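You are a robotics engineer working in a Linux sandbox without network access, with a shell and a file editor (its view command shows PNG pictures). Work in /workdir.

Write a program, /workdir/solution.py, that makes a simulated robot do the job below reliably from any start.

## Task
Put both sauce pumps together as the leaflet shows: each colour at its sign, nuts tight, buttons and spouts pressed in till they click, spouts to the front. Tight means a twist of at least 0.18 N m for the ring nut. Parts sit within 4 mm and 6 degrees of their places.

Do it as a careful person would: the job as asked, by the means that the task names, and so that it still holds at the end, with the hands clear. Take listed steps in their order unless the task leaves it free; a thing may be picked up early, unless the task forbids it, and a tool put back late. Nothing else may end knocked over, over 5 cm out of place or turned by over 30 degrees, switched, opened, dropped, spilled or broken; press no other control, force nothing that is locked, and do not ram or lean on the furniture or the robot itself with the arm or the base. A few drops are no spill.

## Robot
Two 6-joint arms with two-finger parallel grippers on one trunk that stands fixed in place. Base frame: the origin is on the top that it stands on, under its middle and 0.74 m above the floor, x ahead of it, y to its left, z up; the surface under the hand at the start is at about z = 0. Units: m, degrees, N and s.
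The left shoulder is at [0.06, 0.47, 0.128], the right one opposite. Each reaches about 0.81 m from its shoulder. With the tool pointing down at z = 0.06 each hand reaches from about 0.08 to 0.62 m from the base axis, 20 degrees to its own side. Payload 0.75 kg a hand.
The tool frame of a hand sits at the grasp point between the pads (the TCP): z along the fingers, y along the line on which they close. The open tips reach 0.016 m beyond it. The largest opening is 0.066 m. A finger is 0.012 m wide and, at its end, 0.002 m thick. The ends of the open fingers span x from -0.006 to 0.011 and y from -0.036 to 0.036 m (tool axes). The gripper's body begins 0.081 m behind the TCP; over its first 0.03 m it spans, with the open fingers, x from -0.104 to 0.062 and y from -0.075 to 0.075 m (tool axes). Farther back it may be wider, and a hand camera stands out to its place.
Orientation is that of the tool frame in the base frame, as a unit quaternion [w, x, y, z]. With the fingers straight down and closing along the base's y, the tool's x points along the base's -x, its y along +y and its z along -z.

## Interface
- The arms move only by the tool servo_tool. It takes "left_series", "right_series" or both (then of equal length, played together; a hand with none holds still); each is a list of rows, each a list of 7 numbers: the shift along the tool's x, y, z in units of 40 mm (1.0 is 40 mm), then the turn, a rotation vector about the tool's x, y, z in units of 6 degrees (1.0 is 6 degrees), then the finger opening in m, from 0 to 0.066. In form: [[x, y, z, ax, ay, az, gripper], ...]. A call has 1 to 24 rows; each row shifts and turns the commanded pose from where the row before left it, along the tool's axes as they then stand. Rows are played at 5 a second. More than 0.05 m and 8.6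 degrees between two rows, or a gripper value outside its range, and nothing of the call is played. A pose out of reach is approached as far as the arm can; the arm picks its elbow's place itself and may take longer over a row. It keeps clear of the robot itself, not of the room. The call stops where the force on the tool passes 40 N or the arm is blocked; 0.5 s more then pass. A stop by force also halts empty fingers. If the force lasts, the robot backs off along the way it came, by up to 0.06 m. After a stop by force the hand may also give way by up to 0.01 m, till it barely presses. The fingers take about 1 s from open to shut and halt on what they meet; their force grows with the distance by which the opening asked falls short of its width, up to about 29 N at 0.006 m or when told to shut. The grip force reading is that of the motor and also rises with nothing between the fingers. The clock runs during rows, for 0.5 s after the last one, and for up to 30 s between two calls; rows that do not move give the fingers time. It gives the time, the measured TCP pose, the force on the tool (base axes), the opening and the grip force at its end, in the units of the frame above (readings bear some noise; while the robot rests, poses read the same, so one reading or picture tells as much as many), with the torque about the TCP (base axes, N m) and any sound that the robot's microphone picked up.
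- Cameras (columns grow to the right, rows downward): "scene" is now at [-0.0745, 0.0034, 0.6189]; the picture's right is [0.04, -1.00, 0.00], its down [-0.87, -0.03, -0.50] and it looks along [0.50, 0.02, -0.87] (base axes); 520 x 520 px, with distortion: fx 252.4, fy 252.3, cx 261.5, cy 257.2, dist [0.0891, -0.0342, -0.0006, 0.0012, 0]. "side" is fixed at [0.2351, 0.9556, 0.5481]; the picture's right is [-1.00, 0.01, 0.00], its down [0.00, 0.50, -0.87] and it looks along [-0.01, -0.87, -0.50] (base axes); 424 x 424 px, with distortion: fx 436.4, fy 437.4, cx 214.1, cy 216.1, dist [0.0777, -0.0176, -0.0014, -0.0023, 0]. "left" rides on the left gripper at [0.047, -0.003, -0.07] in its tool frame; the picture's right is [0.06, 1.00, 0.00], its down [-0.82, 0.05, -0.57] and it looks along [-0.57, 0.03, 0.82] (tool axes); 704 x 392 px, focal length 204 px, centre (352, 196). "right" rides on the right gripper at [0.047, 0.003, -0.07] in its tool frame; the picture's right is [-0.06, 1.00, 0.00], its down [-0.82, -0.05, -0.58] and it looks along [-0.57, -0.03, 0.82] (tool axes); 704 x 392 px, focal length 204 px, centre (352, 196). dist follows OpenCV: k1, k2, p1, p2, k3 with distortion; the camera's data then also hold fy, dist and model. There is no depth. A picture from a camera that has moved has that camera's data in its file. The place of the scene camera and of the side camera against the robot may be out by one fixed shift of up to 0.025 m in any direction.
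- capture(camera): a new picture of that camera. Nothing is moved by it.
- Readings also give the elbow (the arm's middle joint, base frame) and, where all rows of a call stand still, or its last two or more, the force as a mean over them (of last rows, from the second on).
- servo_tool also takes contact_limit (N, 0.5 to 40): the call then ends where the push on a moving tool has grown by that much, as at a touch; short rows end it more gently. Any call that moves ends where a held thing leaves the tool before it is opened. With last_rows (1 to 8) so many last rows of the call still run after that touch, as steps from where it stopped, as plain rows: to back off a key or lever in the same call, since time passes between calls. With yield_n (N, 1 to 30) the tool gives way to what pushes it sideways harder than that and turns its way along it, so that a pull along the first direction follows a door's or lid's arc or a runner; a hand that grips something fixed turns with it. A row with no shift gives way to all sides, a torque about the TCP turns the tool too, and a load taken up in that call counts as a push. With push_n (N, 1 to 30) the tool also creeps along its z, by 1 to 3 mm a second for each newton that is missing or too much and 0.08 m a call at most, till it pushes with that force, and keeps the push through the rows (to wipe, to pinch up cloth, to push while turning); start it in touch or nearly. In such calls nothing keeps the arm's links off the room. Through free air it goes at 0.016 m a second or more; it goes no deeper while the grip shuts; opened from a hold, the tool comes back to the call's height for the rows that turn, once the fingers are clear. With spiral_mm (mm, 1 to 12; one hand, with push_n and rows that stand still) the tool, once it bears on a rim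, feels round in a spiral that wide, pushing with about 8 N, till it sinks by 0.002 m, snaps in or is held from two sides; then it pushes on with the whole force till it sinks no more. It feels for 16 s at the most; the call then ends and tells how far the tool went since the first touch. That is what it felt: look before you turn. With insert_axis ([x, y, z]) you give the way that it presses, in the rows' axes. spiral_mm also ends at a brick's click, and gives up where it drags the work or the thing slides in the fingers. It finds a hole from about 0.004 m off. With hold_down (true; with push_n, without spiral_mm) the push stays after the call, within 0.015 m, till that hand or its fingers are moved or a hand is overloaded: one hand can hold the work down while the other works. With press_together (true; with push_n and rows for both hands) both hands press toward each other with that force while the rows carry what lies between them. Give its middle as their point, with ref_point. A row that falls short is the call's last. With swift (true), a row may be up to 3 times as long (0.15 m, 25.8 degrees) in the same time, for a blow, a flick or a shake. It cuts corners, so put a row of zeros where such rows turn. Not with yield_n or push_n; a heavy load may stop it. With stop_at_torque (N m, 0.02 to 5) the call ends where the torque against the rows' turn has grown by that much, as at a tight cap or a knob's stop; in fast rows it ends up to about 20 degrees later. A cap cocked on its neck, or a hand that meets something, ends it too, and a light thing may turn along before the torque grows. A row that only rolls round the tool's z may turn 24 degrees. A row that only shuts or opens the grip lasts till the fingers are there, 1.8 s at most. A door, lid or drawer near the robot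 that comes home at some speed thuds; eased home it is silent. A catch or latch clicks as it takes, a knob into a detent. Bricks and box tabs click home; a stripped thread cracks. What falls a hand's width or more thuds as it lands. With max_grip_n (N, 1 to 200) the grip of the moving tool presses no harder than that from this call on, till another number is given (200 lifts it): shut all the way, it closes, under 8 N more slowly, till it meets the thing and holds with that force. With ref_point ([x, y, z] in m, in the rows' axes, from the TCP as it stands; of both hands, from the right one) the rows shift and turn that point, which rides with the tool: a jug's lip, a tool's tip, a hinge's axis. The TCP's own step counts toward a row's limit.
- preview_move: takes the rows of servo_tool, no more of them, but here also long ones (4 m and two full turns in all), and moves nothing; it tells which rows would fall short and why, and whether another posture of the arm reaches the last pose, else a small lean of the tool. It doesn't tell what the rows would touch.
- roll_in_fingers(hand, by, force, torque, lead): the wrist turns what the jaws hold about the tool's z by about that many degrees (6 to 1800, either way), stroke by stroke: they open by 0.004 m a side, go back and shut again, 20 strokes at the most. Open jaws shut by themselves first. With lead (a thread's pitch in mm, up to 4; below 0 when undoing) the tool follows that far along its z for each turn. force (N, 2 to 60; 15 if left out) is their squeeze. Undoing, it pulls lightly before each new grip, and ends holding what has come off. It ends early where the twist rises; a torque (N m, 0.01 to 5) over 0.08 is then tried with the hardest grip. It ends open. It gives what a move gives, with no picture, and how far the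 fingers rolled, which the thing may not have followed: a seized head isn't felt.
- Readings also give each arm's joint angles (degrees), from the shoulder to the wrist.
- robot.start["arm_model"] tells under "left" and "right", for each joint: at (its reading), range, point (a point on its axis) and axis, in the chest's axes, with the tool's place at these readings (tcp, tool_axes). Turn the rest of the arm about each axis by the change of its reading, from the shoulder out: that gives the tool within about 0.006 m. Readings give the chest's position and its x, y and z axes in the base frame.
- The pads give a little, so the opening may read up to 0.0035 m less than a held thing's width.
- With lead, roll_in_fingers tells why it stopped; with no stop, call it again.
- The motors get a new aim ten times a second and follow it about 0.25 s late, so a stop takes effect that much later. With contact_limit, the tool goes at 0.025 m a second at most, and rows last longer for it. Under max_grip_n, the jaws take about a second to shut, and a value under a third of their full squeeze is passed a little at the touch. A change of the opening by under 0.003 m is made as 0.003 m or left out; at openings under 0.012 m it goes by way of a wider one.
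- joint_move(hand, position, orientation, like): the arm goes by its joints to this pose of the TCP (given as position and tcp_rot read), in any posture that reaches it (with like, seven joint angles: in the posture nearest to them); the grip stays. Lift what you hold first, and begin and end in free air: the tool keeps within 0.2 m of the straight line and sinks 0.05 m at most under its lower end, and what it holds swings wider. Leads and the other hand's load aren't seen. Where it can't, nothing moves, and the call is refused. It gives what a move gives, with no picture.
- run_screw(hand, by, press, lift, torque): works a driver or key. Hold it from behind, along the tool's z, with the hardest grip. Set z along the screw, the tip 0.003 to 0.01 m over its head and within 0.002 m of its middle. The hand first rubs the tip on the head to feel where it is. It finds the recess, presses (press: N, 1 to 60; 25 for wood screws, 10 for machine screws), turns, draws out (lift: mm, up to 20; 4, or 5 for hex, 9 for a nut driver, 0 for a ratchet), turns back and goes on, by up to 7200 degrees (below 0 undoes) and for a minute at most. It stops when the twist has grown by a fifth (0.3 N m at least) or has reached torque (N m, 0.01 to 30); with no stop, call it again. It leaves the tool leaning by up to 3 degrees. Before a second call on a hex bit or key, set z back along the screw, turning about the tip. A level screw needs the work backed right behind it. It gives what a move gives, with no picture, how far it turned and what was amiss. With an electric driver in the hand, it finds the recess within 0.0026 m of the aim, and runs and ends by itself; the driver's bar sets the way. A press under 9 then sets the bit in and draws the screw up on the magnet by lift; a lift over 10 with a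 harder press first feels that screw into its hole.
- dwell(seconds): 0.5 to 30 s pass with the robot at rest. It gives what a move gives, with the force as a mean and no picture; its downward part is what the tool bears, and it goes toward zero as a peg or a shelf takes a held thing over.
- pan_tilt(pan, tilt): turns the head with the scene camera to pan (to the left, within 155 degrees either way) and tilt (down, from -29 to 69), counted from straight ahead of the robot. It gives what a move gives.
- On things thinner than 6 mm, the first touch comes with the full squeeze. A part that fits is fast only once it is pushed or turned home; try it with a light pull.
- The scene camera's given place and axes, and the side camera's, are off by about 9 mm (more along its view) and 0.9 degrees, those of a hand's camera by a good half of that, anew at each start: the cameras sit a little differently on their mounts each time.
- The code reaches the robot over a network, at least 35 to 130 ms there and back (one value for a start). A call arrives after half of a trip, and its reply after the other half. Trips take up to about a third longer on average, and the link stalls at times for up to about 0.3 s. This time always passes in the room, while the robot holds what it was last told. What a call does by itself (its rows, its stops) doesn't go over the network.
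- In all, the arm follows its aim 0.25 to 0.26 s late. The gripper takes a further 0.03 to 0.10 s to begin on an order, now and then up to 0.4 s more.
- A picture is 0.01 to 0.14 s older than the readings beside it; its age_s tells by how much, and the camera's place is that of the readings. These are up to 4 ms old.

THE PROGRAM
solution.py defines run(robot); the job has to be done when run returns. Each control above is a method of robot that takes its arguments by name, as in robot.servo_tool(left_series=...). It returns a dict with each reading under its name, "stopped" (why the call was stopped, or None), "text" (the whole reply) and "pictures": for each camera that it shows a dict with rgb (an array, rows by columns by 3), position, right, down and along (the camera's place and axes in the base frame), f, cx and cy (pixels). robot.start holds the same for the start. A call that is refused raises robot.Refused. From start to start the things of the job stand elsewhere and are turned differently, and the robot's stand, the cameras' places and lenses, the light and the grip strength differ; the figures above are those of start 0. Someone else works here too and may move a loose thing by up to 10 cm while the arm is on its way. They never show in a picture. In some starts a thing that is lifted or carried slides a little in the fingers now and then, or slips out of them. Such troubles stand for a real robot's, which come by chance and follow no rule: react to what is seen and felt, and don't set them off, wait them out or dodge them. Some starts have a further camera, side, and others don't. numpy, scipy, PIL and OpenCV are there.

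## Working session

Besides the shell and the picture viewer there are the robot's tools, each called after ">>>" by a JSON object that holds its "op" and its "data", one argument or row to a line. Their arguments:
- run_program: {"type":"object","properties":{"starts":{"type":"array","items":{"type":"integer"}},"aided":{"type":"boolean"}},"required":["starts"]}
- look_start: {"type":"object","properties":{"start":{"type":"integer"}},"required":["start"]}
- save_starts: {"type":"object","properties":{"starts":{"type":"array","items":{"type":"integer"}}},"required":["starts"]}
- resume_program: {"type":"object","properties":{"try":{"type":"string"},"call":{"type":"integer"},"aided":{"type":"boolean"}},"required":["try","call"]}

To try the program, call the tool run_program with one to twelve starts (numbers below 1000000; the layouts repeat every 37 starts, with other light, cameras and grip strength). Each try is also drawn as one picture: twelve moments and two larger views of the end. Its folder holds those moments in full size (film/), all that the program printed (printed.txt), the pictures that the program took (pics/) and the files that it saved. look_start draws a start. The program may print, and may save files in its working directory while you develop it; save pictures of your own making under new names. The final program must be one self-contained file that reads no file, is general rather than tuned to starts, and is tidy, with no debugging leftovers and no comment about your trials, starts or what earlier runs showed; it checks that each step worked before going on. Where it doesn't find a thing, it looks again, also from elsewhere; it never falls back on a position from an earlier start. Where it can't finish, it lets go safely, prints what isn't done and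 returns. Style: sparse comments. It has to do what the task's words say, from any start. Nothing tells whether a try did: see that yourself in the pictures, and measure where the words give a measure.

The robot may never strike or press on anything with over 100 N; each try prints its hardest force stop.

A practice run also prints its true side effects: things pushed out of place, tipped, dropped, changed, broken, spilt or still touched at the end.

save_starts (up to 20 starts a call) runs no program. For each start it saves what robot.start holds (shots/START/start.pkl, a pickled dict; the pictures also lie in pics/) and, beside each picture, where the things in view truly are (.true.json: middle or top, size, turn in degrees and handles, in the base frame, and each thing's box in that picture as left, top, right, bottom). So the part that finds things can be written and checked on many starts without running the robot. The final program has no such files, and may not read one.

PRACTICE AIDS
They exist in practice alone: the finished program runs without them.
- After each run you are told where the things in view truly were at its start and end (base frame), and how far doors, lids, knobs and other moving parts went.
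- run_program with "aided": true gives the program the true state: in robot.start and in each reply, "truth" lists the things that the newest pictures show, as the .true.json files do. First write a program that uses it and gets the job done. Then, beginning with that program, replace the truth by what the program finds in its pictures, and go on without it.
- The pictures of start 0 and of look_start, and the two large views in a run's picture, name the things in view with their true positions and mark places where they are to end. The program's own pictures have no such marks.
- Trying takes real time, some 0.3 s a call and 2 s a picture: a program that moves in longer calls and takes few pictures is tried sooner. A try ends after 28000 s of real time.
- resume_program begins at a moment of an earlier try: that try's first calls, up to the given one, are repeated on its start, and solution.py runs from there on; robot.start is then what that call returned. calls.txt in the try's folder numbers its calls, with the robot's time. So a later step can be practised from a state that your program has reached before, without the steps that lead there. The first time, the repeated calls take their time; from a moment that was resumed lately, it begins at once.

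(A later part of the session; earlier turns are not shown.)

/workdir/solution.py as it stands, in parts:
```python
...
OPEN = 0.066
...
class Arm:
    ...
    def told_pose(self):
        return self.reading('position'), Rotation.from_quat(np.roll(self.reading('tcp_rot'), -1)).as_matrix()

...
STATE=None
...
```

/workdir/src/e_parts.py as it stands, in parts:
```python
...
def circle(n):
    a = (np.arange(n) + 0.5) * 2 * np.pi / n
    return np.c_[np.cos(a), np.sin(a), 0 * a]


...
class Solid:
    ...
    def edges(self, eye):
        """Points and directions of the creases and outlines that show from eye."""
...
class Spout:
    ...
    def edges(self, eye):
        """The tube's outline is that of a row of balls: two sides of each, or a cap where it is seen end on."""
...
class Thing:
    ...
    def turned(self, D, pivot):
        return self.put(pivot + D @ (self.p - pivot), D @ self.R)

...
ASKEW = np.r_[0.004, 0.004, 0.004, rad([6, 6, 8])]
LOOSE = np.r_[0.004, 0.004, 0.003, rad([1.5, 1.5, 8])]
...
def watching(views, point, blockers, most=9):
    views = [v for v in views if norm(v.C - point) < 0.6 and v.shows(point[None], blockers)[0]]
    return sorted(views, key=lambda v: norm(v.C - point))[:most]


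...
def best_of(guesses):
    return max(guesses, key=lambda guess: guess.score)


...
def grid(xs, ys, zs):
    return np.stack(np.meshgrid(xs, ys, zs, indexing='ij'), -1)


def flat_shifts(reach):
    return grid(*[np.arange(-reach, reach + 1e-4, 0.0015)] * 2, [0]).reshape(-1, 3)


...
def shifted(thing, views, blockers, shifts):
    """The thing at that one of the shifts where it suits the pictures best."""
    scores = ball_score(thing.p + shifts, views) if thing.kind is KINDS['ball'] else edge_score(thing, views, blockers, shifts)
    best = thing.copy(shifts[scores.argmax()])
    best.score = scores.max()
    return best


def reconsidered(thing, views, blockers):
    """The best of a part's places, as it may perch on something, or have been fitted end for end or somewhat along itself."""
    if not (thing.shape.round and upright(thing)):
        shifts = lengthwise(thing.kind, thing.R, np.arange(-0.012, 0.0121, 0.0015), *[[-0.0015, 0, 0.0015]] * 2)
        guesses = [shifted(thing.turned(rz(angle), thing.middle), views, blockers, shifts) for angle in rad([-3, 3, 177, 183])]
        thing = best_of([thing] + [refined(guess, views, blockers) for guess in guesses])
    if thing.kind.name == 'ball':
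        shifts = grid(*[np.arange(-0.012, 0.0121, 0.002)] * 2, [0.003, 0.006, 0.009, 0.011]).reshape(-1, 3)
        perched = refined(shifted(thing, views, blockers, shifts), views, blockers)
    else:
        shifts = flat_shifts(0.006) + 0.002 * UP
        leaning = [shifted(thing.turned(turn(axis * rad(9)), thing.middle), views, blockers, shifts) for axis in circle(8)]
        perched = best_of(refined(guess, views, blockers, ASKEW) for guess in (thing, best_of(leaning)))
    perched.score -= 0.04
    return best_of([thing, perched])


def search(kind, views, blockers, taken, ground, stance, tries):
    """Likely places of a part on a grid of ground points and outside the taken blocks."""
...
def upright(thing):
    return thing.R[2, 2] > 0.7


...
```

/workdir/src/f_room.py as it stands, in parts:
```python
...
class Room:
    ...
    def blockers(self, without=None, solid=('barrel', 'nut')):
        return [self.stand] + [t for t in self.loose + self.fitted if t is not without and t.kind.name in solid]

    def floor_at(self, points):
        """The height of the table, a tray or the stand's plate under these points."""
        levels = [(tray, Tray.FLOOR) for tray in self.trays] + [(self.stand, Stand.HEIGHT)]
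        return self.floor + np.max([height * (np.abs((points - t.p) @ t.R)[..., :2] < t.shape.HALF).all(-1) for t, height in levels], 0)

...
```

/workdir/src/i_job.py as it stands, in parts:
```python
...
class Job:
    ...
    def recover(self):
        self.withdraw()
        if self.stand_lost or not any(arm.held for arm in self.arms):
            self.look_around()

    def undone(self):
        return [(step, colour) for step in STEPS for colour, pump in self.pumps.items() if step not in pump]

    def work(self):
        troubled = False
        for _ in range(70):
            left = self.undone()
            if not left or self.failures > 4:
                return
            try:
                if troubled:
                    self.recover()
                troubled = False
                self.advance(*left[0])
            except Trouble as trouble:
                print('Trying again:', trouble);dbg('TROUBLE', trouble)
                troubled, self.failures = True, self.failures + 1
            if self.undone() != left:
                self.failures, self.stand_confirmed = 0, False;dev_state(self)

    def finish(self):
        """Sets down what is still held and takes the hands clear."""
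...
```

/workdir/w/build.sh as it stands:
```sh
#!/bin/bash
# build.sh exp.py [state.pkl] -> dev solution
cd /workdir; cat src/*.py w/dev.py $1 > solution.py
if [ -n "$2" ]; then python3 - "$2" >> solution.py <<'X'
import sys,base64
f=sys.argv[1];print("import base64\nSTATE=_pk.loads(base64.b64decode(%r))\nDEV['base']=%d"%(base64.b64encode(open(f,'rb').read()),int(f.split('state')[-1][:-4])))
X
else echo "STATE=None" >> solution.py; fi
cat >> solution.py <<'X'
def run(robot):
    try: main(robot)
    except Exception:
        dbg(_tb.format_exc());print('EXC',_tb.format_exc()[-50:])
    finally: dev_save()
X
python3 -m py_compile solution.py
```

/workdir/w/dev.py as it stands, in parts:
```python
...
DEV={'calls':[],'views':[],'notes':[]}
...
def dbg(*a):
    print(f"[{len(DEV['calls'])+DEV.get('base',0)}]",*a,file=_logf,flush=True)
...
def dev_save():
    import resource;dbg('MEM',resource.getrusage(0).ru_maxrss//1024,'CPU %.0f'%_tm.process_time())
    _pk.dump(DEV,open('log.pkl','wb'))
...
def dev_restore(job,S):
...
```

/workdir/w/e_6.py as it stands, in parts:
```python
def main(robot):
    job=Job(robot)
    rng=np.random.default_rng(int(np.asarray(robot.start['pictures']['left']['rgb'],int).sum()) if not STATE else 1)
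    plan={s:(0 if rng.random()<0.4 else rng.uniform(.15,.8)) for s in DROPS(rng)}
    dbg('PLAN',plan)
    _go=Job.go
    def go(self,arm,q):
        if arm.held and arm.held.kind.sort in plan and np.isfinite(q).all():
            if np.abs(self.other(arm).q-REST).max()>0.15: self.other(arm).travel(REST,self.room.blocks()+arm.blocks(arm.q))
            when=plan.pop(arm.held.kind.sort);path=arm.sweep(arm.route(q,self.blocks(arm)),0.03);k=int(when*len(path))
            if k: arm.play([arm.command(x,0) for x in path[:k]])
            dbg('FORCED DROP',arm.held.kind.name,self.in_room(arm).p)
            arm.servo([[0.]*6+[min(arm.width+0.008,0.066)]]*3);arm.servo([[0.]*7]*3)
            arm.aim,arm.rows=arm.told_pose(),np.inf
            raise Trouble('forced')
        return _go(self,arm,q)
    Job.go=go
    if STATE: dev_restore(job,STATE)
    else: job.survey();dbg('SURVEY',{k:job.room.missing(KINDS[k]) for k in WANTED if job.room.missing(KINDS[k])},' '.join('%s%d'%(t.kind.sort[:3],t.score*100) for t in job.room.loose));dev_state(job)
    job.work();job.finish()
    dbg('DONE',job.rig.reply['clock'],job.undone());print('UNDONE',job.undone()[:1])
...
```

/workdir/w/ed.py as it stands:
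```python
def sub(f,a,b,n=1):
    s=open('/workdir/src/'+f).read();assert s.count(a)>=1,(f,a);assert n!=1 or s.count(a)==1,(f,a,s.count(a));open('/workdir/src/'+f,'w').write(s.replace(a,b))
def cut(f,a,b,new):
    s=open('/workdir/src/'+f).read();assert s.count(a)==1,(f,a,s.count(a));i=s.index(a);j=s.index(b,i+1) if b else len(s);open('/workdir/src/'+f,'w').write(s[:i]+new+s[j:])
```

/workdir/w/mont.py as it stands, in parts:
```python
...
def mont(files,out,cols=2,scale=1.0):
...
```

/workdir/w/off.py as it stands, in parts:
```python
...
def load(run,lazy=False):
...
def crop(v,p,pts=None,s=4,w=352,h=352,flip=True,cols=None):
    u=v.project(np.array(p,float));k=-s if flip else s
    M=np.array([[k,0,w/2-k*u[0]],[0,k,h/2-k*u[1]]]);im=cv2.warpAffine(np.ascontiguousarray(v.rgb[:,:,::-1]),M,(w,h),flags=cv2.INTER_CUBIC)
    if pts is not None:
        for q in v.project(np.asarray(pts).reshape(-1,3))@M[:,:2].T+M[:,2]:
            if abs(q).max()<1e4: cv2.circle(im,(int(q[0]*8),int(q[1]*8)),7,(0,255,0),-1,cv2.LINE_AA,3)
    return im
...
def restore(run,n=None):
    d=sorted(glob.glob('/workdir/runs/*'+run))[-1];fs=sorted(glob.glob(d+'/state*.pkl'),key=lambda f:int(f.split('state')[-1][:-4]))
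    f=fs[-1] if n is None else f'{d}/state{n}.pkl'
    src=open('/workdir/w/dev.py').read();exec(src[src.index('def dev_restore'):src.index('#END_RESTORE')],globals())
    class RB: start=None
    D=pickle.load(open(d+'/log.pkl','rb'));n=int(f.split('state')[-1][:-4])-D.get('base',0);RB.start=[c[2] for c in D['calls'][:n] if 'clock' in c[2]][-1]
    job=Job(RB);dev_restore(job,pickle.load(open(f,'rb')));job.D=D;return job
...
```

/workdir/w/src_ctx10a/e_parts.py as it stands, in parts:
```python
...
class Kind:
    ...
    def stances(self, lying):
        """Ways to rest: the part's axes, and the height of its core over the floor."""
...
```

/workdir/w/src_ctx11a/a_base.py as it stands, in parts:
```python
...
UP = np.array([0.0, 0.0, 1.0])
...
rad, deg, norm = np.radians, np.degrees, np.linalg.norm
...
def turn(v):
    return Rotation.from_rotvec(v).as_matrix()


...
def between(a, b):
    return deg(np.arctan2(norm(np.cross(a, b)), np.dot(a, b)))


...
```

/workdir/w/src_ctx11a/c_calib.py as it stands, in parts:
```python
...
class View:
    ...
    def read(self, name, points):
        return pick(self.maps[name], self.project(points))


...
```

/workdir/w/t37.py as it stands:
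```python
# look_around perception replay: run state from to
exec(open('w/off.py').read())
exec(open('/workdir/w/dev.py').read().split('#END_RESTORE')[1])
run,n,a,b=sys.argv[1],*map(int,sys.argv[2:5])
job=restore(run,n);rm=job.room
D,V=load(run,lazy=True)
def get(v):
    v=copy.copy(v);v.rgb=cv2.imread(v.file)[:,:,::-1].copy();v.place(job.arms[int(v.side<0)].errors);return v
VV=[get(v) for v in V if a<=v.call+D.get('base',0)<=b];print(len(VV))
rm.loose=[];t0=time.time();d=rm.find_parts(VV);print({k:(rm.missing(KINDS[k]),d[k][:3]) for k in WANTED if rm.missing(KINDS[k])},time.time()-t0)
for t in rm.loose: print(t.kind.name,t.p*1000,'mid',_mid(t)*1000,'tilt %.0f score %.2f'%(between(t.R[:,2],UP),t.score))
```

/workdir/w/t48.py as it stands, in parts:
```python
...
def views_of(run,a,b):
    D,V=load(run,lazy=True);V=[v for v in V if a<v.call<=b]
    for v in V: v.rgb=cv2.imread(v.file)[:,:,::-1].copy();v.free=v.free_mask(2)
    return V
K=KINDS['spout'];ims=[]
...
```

```bash
cd /workdir; export OMP_NUM_THREADS=1; python3 - <<'X'
exec(open('/workdir/w/ed.py').read())
sub('e_parts.py',"""        shifts = flat_shifts(0.006) + 0.002 * UP
""","""        shifts = grid(*[np.arange(-0.006, 0.0061, 0.0015)] * 2, [-0.004, 0.002]).reshape(-1, 3)
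""")
X
cat >> w/t37.py <<'X'
if len(sys.argv)>5:
    ims=[crop(v,t.middle,t.edges(v,[])[0],s=4,w=230,h=230) for t in rm.loose if not upright(t) for v in watching(VV,t.middle,[])[:6]]
    mont(ims,sys.argv[5],6,1)
X
ls runs/036_start34 | grep state | tr '\n' ' '; (python3 w/t37.py 036_start34 455 535 609 w/b.png; python3 w/t37.py 036_start40 621 639 715 w/c.png) > w/o0.txt 2>&1 & (python3 w/t37.py 036_start36 668 682 758 ) > w/o1.txt 2>&1; wait; cat w/o0.txt w/o1.txt; python3 w/mont.py w/a.png 1 1 w/b.png w/c.png
```

```text
state122.pkl state145.pkl state166.pkl state188.pkl state215.pkl state237.pkl state257.pkl state364.pkl state392.pkl state455.pkl state519.pkl state74.pkl state97.pkl 32
{} 37.22193717956543
red button [286.16 297.59   9.07] mid [285.91 297.42  23.07] tilt 1 score 0.61
yellow button [ 425.01 -306.84   21.74] mid [ 417.33 -297.07   28.2 ] tilt 63 score 0.73
spout [ 404.69 -380.47    9.77] mid [ 368.47 -377.51   44.83] tilt 2 score 0.52
spout [403.28 195.2    9.38] mid [368.47 199.75  45.68] tilt 0 score 0.44
33
{} 38.54893612861633
red button [350.04 264.96  18.38] mid [361.33 259.3   24.42] tilt 64 score 0.48
yellow button [ 303.74 -314.74    9.38] mid [ 303.7  -314.8    23.38] tilt 0 score 0.72
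spout [ 449.68 -368.49    9.25] mid [ 415.52 -376.57   45.55] tilt 0 score 0.53
spout [425.42 231.66   7.31] mid [390.56 230.14  43.81] tilt 0 score 0.46
33
{} 34.837401390075684
spout [435.9  172.61   7.03] mid [401.26 171.61  43.76] tilt 1 score 0.46
spout [ 430.02 -231.9    26.66] mid [ 442.96 -184.1    16.8 ] tilt 100 score 0.48
```

View /workdir/w/a.png

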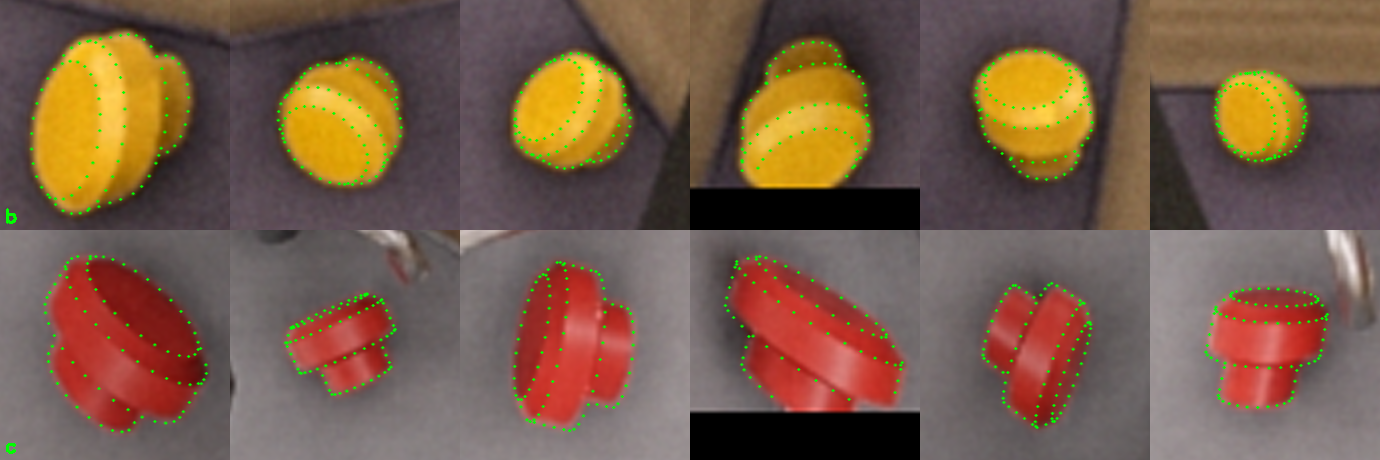

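```bash
cd /workdir; export OMP_NUM_THREADS=1; cat > w/t49.py <<'X'
exec(open('w/t48.py').read().split('for run,a,b,c')[0])
job=restore('036_start36',668);rm=job.room;V=views_of('036_start36',681,758);rm.loose=[]
ground=grid(np.arange(.36,.52,.004),np.arange(-.28,-.1,.004),[0.])[:,:,0];ground[...,2]=rm.floor_at(ground)
_r=refined
def refined(t,v,b,spread=LOOSE):
    o=_r(t,v,b,spread);print('   ','ASKEW' if spread is ASKEW else 'loose','%.2f->%.2f'%(t.score,o.score),t.p*1000,o.p*1000,'%.0f->%.0f'%(between(t.R[:,2],UP),between(o.R[:,2],UP)));return o
for t in search(K,V,rm.blockers(),[],ground,K.stances[3],3): print(t.score,t.p*1000)
X
python3 w/t49.py
```

```text
    loose 0.25->0.27 [ 444.51 -226.69   11.01] [ 441.26 -227.81   12.95] 95->95
    loose 0.42->0.46 [ 445.03 -234.02   12.95] [ 439.38 -234.06   18.17] 95->97
    loose 0.36->0.42 [ 451.33 -233.08   11.45] [ 446.26 -233.56   12.57] 95->96
    loose 0.05->0.03 [ 438.67 -118.14   11.45] [ 438.68 -117.94   10.61] 95->95
    loose 0.07->0.03 [ 433.43 -118.03   12.95] [ 435.61 -118.31   12.16] 95->95
    ASKEW 0.46->0.52 [ 439.38 -234.06   18.17] [ 430.02 -231.9    26.66] 97->100
    ASKEW 0.48->0.49 [ 443.45 -233.62   24.05] [ 436.7  -233.22   23.61] 106->101
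    loose 0.26->0.25 [ 391.2  -180.64   19.01] [ 390.44 -182.01   20.05] 95->94
    loose 0.29->0.27 [ 391.03 -179.45   21.55] [ 390.07 -177.79   22.2 ] 94->93
    loose 0.28->0.26 [ 388.39 -187.54   21.55] [ 387.5  -185.81   21.07] 94->94
    loose 0.09->0.06 [ 479.19 -212.65   18.55] [ 481.7  -210.7    14.82] 94->93
    loose 0.06->0.06 [ 480.24 -207.51   20.05] [ 483.16 -209.46   14.83] 94->93
    ASKEW 0.27->0.26 [ 390.07 -177.79   22.2 ] [ 390.05 -176.19   14.59] 93->85
    ASKEW 0.29->0.26 [ 396.44 -184.68   23.01] [ 397.01 -183.54   23.64] 102->102
    loose 0.20->0.13 [ 437.38 -248.93   19.01] [ 438.13 -247.43   19.44] 95->94
0.4808755716009429 [ 430.02 -231.9    26.66]
0.2673609250306734 [ 390.07 -177.79   22.2 ]
0.1347997979251601 [ 438.13 -247.43   19.44]
```

```bash
cd /workdir; export OMP_NUM_THREADS=1; python3 - <<'X'
exec(open('/workdir/w/ed.py').read())
sub('e_parts.py',"""        shifts = grid(*[np.arange(-0.006, 0.0061, 0.0015)] * 2, [-0.004, 0.002]).reshape(-1, 3)
        leaning = [shifted(thing.turned(turn(axis * rad(9)), thing.middle), views, blockers, shifts) for axis in circle(8)]
        perched = best_of(refined(guess, views, blockers, ASKEW) for guess in (thing, best_of(leaning)))
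""","""        shifts, perched = grid(*[np.arange(-0.006, 0.0061, 0.0015)] * 2, [-0.004, 0.002]).reshape(-1, 3), thing
        for _ in range(1 if upright(thing) else 2):
            leaning = [shifted(perched.turned(turn(axis * rad(9)), thing.middle), views, blockers, shifts) for axis in circle(8)]
            perched = best_of(refined(guess, views, blockers, ASKEW) for guess in (perched, best_of(leaning)))
""")
X
python3 w/t49.py | grep -v loose
```

```text
    ASKEW 0.46->0.52 [ 439.38 -234.06   18.17] [ 430.02 -231.9    26.66] 97->100
    ASKEW 0.48->0.49 [ 443.45 -233.62   24.05] [ 436.7  -233.22   23.61] 106->101
    ASKEW 0.52->0.54 [ 430.02 -231.9    26.66] [ 427.87 -232.57   21.23] 100->94
    ASKEW 0.56->0.56 [ 428.38 -232.58   17.32] [ 426.06 -231.66   20.62] 91->93
    ASKEW 0.27->0.26 [ 390.07 -177.79   22.2 ] [ 390.05 -176.19   14.59] 93->85
    ASKEW 0.29->0.26 [ 396.44 -184.68   23.01] [ 397.01 -183.54   23.64] 102->102
    ASKEW 0.26->0.26 [ 390.05 -176.19   14.59] [ 390.67 -176.17   11.09] 85->82
    ASKEW 0.29->0.26 [ 391.47 -176.     21.73] [ 390.07 -175.97   15.22] 94->86
0.5205440471346536 [ 426.06 -231.66   20.62]
0.2673609250306734 [ 390.07 -177.79   22.2 ]
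0.1347997979251601 [ 438.13 -247.43   19.44]
```

```bash
cd /workdir; cat > w/build2.sh <<'X'
#!/bin/bash
# build2.sh exp.py run:state:call ... -> dev solution that restores the state that goes with the resumed call
cd /workdir; e=$1; shift; cat src/*.py w/dev.py $e > solution.py
python3 - "$@" >> solution.py <<'Y'
import sys,base64,pickle,glob
print('import base64\nSTATES={}')
for spec in sys.argv[1:]:
    r,n,c=spec.split(':');d=sorted(glob.glob('runs/*'+r))[-1];D=pickle.load(open(d+'/log.pkl','rb'))
    clock=[x[2]['clock'] for x in D['calls'][:int(c)-D.get('base',0)] if 'clock' in x[2]][-1]
    print('STATES[%r]=(%d,%r)'%(clock,int(c),base64.b64encode(open(f'{d}/state{n}.pkl','rb').read())))
Y
cat >> solution.py <<'Y'
def run(robot):
    global STATE
    DEV['base'],s=STATES[min(STATES,key=lambda k:abs(k-robot.start['clock']))];STATE=_pk.loads(base64.b64decode(s))
    try: main(robot)
    except Exception:
        dbg(_tb.format_exc());print('EXC',_tb.format_exc()[-50:])
    finally: dev_save()
Y
python3 -m py_compile solution.py
X
cat > w/e_7.py <<'X'


def main(robot):
    job=Job(robot);dev_restore(job,STATE)
    for arm in job.arms: arm.aim,arm.rows=arm.told_pose(),np.inf;arm.opening=OPEN
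    job.failures=1;job.recover();job.work();job.finish()
    dbg('DONE',job.rig.reply['clock'],job.undone());print('UNDONE',job.undone()[:1])
X
sed -i 's/self.failures > 4/self.failures > 5/' src/i_job.py
bash w/build2.sh w/e_7.py 036_start29:555:641 036_start36:668:681 036_start44:701:712 036_start34:519:534 036_start40:621:638; grep -n "STATE" runs/036_start34/dbg.txt | tail -2
```

```text
183:[455] STATE 455
204:[519] STATE 519
```

>>> {"op": "resume_program", "data": {
  "try": "036_start29",
  "call": 641,
  "aided": true
}}

```text
start 29: the program ran to its end; ended at 1700 s after 245 calls; force stops 0; side effects: none; picture: runs/037_start29/film.png
truly, at the start (base frame, m): sauce stand middle [0.231, 0.035, 0.071], turned 8.0 degrees; pump barrel middle [0.387, 0.379, 0.054], turned -134.0 degrees; valve ball middle [0.37, 0.28, 0.016], turned -46.0 degrees; pump spring middle [0.445, 0.262, 0.033], turned 32.0 degrees; red plunger middle [0.206, -0.152, 0.032], turned 87.0 degrees; pump barrel middle [0.369, -0.205, 0.054], turned 5.0 degrees; valve ball middle [0.434, -0.39, 0.008], turned -143.0 degrees; pump spring middle [0.444, -0.215, 0.033], turned 70.0 degrees; yellow plunger middle [0.243, 0.382, 0.041], turned 84.0 degrees; ring nut middle [0.299, 0.342, 0.022], turned 90.0 degrees; red pump button middle [0.292, 0.282, 0.022], turned -90.0 degrees; spout middle [0.387, 0.197, 0.044], turned -90.0 degrees; ring nut middle [0.298, -0.191, 0.022], turned -86.0 degrees; yellow pump button middle [0.304, -0.268, 0.022], turned -86.0 degrees; spout middle [0.405, -0.347, 0.044], turned -86.0 degrees; grey parts tray middle [0.347, 0.285, 0.015], turned -90.0 degrees
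truly, at the end (base frame, m): sauce stand middle [0.231, 0.035, 0.071], turned 9.0 degrees; pump barrel middle [0.289, 0.06, 0.107], turned -173.0 degrees; pump spring middle [0.288, 0.059, 0.096], turned 42.0 degrees; red plunger middle [0.169, 0.042, 0.153], turned 94.0 degrees; pump barrel middle [0.17, 0.042, 0.107], turned 49.0 degrees; pump spring middle [0.17, 0.042, 0.096], turned 92.0 degrees; yellow plunger middle [0.289, 0.059, 0.153], turned 44.0 degrees; ring nut middle [0.288, 0.059, 0.143], turned 100.0 degrees; red pump button middle [0.169, 0.042, 0.188], turned -142.0 degrees; spout middle [0.183, -0.05, 0.162], turned 8.0 degrees; ring nut middle [0.17, 0.041, 0.143], turned -126.0 degrees; yellow pump button middle [0.289, 0.059, 0.188], turned -108.0 degrees; spout middle [0.302, -0.032, 0.162], turned 9.0 degrees; grey parts tray middle [0.347, 0.285, 0.015], turned -90.0 degrees; purple parts tray middle [0.359, -0.262, 0.015], turned -86.0 degrees; sauce pump leaflet middle [0.604, 0.404, 0.133], turned -93.0 degrees
UNDONE []
```

>>> {"op": "resume_program", "data": {
  "try": "036_start44",
  "call": 712,
  "aided": true
}}

```text
start 44: the program ran to its end; ended at 1679 s after 143 calls; force stops 0; side effects: none; picture: runs/038_start44/film.png
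truly, at the start (base frame, m): sauce stand middle [0.246, -0.086, 0.071], turned 168.0 degrees; pump barrel middle [0.36, 0.169, 0.054], turned -109.0 degrees; valve ball middle [0.309, 0.071, 0.016], turned -126.0 degrees; pump spring middle [0.362, 0.295, 0.025], turned -71.0 degrees; red plunger middle [0.299, -0.544, 0.032], turned -14.0 degrees; pump barrel middle [0.447, -0.324, 0.054], turned 115.0 degrees; valve ball middle [0.207, -0.277, 0.008], turned -7.0 degrees; pump spring middle [0.473, -0.541, 0.025], turned -113.0 degrees; yellow plunger middle [0.421, 0.13, 0.04], turned -88.0 degrees; ring nut middle [0.292, 0.233, 0.022], turned -88.0 degrees; red pump button middle [0.295, 0.167, 0.022], turned 168.0 degrees; spout middle [0.392, 0.073, 0.044], turned -88.0 degrees; ring nut middle [0.311, -0.327, 0.022], turned -90.0 degrees; yellow pump button middle [0.31, -0.404, 0.022], turned -90.0 degrees; spout middle [0.404, -0.491, 0.044], turned -90.0 degrees; grey parts tray middle [0.35, 0.16, 0.015], turned -88.0 degrees
truly, at the end (base frame, m): sauce stand middle [0.246, -0.086, 0.071], turned 168.0 degrees; pump barrel middle [0.184, -0.088, 0.107], turned -141.0 degrees; pump spring middle [0.184, -0.088, 0.096], turned -61.0 degrees; red plunger middle [0.301, -0.112, 0.153], turned 60.0 degrees; pump barrel middle [0.301, -0.113, 0.107], turned 161.0 degrees; yellow plunger middle [0.184, -0.088, 0.153], turned -111.0 degrees; ring nut middle [0.184, -0.088, 0.143], turned -81.0 degrees; red pump button middle [0.301, -0.112, 0.188], turned -162.0 degrees; spout middle [0.203, 0.002, 0.162], turned 168.0 degrees; ring nut middle [0.302, -0.113, 0.143], turned -116.0 degrees; yellow pump button middle [0.184, -0.088, 0.188], turned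 -38.0 degrees; spout middle [0.322, -0.023, 0.162], turned 167.0 degrees; purple parts tray middle [0.365, -0.403, 0.015], turned -90.0 degrees; grey parts tray middle [0.35, 0.16, 0.015], turned -88.0 degrees; sauce pump leaflet middle [0.605, 0.264, 0.133], turned -90.0 degrees
UNDONE []
```

```bash
cd /workdir; for d in $(ls -d runs/03[78]*); do echo == $d; grep -v "EXTRA {'stops so far" $d/dbg.txt | grep -v "press\|stand moved\|hone" | sed 's/  */ /g' | cut -c1-135 | head -48; done
```

```text
== runs/037_start29
[720] LOOKED 34 {} but76 but60(t179 [ 416. -112. 27.] ERR -0,0,-1 t179/180) spo51 spo45
[727] tighten yellow left [ 0.85 1.18 -2.29] [60.78 24.2 70.15 -0.09 86.04 0.06] [ 69. -69.]
[730] STOP servo_tool stopped in row 3 (left hand): the torque grew by the amount asked; the commanded pose is now the measured one
[730] EXTRA {'stopped in row 3 (left hand)': 'the torque grew by the amount asked; the commanded pose is now the measured one'}
[730] stroke 11 [-0.66 -0.13 -0.68] [ 0.25 0.06 -0.6 ] [ 0.01 0.12 -0.19] width 51.1 tilt 0.7
[732] cinch 58.2 0.13
[733] cinch 58.2 0.46
[734] cinch 57.6 0.62
[739] tight True [0.56 0.56 0.55 0.53 0.51 0.49 0.48 0.48 0.48 0.47 0.46 0.44 0.42 0.41 0.39]
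[739] T ring nut [288. 59. 143.] tilt 0 dyaw 91 stand [231. 35. 71.] 9.0
[739] STATE 739
[739] DETOUR? inf 8.7
[739] STEP button yellow 8.7 [0.2, inf]
[739] take right yellow button tilt 30 [ 0.42 -0.11 0.03] lying
[742] relocate [-0.29 -0.29 -0.08] score 0.43
[747] miss [-0.23 0.22 -0.33] width 36.3 ERR -1,-1,-1 t179/180
[750] in hand [-0. -0. 0.01] [ 0.01 -0.18 0.01] score 0.38 width 36.3 ERR -1,-0,-2 t179/180
[753] in hand [-0.11 -0.03 0.22] [ 0.81 -0.07 0.48] score 0.39 width 36.3 ERR -1,1,-1 t90/91
[757] in hand [-0.12 -0.08 0.31] [ 0.66 -0.19 0.39] score 0.37 width 36.3 ERR -1,0,-1 t90/90
[758] set down [ 0.42 -3.02 -0.35] tilt 60
[761] relocate [ 0.07 0.44 -0.17] score 0.43
[761] STEP button yellow 4.3 [0.2, 4.3]
[761] take right yellow button tilt 46 [ 0.18 -0.17 0.02] lying
[763] relocate [-1.55 -0.3 -0.01] score 0.38
[769] miss [-0.28 0.66 1.32] width 36.3 ERR -1,2,-1 t90/90
[772] in hand [ 0.1 -0.05 0.02] [ 0.04 0.2 -0.04] score 0.34 width 36.3 ERR -2,-0,-1 t90/90
[775] in hand [-0.03 0.16 0.06] [ 0.02 -0.35 -0.04] score 0.27 width 36.3 ERR -0,1,-1 t9/10
[780] in hand [-0.12 0.05 0.14] [ 0.02 -0.49 -0.02] score 0.29 width 36.3 ERR -0,-1,-1 t0/1
[782] in hand [-0.07 -0. 0.1 ] [ 0.01 -0.49 -0.02] score 0.26 width 36.3 ERR 1,-1,0 t2/3
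[782] sunk [ 0.35 -0.88 -7.9 ] [-0.5 -0.5 -0.7]
[785] EXTRA {'heard': 'snap'}
[789] stand hidden 5
[789] seated yellow button 1.92
[789] T yellow pump button [289. 59. 188.] tilt 0 dyaw -117 stand [231. 35. 71.] 9.0
[789] STATE 789
[789] STEP button red 0.2 [0.2]
[789] take left red button tilt 1 [0.29 0.28 0.01] 
[792] relocate [-0.03 -0.11 -0.12] score 0.57
[795] miss [ 0.36 -0.11 -1.47] width 36.7 ERR -0,-2,1 t1/0
[798] in hand [-0.05 0.07 0. ] [0.04 0.16 0. ] score 0.49 width 36.7 ERR 0,-2,1 t1/0
[801] in hand [0.03 0.15 0.01] [-0.03 0.14 -0.04] score 0.47 width 36.7 ERR -1,-2,-0 t11/11
[811] in hand [0.08 0.06 0. ] [ 0.02 0.41 -0. ] score 0.46 width 36.7 ERR 0,-1,1 t0/1
[813] in hand [-0.02 0.11 -0.01] [-0.01 0.3 0. ] score 0.49 width 36.7 ERR -1,-1,0 t2/3
[813] sunk [ 0.59 0.11 -8.1 ] [-0.2 -5.2 0.9]
[816] EXTRA {'heard': 'snap'}
[820] seated red button 2.19
[820] T red pump button [169. 42. 188.] tilt 0 dyaw -151 stand [231. 35. 71.] 9.0
[820] STATE 820
== runs/038_start44
[791] LOOKED 34 {} spo56(t93 [ 471. -404. 22.] ERR 2,-1,2 t93/95) spo38
[791] DETOUR? 6.8 5.4
[791] STEP spout red 6.8 [6.8, inf, 2.1, 1.2]
[791] take right spout tilt 49 [ 0.47 -0.4 0.02] lying
[793] relocate [-1.88 -0.74 -0.06] score 0.40
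[798] miss [0.55 0.34 0.65] width 9.4 ERR 1,-1,4 t93/95
[801] in hand [ 0.02 -0.07 -0.01] [ 0.09 0.04 -0.08] score 0.26 width 9.4 ERR 0,-1,3 t93/95
[804] in hand [ 0.12 0.24 -0.11] [-0.15 -0.02 0.13] score 0.23 width 9.4 ERR -3,-1,-0 t9/10
[811] in hand [ 0.14 0.23 -0.13] [-0.12 0.07 0.11] score 0.24 width 9.4 ERR -3,1,-0 t0/2
[813] in hand [ 0.16 0.14 -0.15] [-0.07 0.07 0.09] score 0.24 width 9.4 ERR -3,0,0 t2/3
[813] sunk [-0.45 -0.36 -9.69] [ 1. -0.4 -2.6]
[817] EXTRA {'heard': 'snap'}
[821] seated spout 1.93
[821] T spout [322. -23. 162.] tilt 0 dyaw -1 stand [246. -86. 71.] 168.0
[821] STATE 821
[821] STEP spout yellow 1.9 [1.9]
[821] take left spout tilt 2 [0.43 0.08 0.01] 
[825] relocate [-0.43 -0.08 -0.03] score 0.47
[831] miss [-0.44 0.36 0.63] width 9.4 ERR -1,2,0 t1/1
[834] in hand [-0.13 0.16 -0. ] [ 0.05 -0.24 0.34] score 0.42 width 9.4 ERR -0,2,1 t1/2
[838] in hand [-0.27 0.04 -0.01] [-0.19 -0.34 -0.63] score 0.40 width 9.4 ERR -2,0,-1 t2/4
[843] in hand [-0.2 0.06 -0.01] [-0.2 -0.32 -0.61] score 0.41 width 9.4 ERR -0,-1,-0 t0/2
[846] in hand [0.06 0.34 0. ] [0.25 0.16 1.34] score 0.39 width 9.4 ERR -1,-1,-1 t0/1
[846] sunk [ -0.23 0.61 -12.82] [-3.7 9.6 -6. ]
[849] EXTRA {'heard': 'snap'}
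[853] seated spout 1.59
[853] T spout [203. 2. 162.] tilt 0 dyaw 0 stand [246. -86. 71.] 168.0
[853] STATE 853
[855] DONE 1678.5 []
[855] MEM 356 CPU 68
```

```bash
cd /workdir; sed -i "s/^DROPS=.*/DROPS=lambda rng:[*rng.choice(['ball','spring','plunger','barrel'],2,replace=False),rng.choice(['nut','button']),'spout']/; s/0 if rng.random()<0.4 else/0 if rng.random()<0.25 else/" w/e_6.py; bash w/build.sh w/e_6.py
```

```text
(no output)
```

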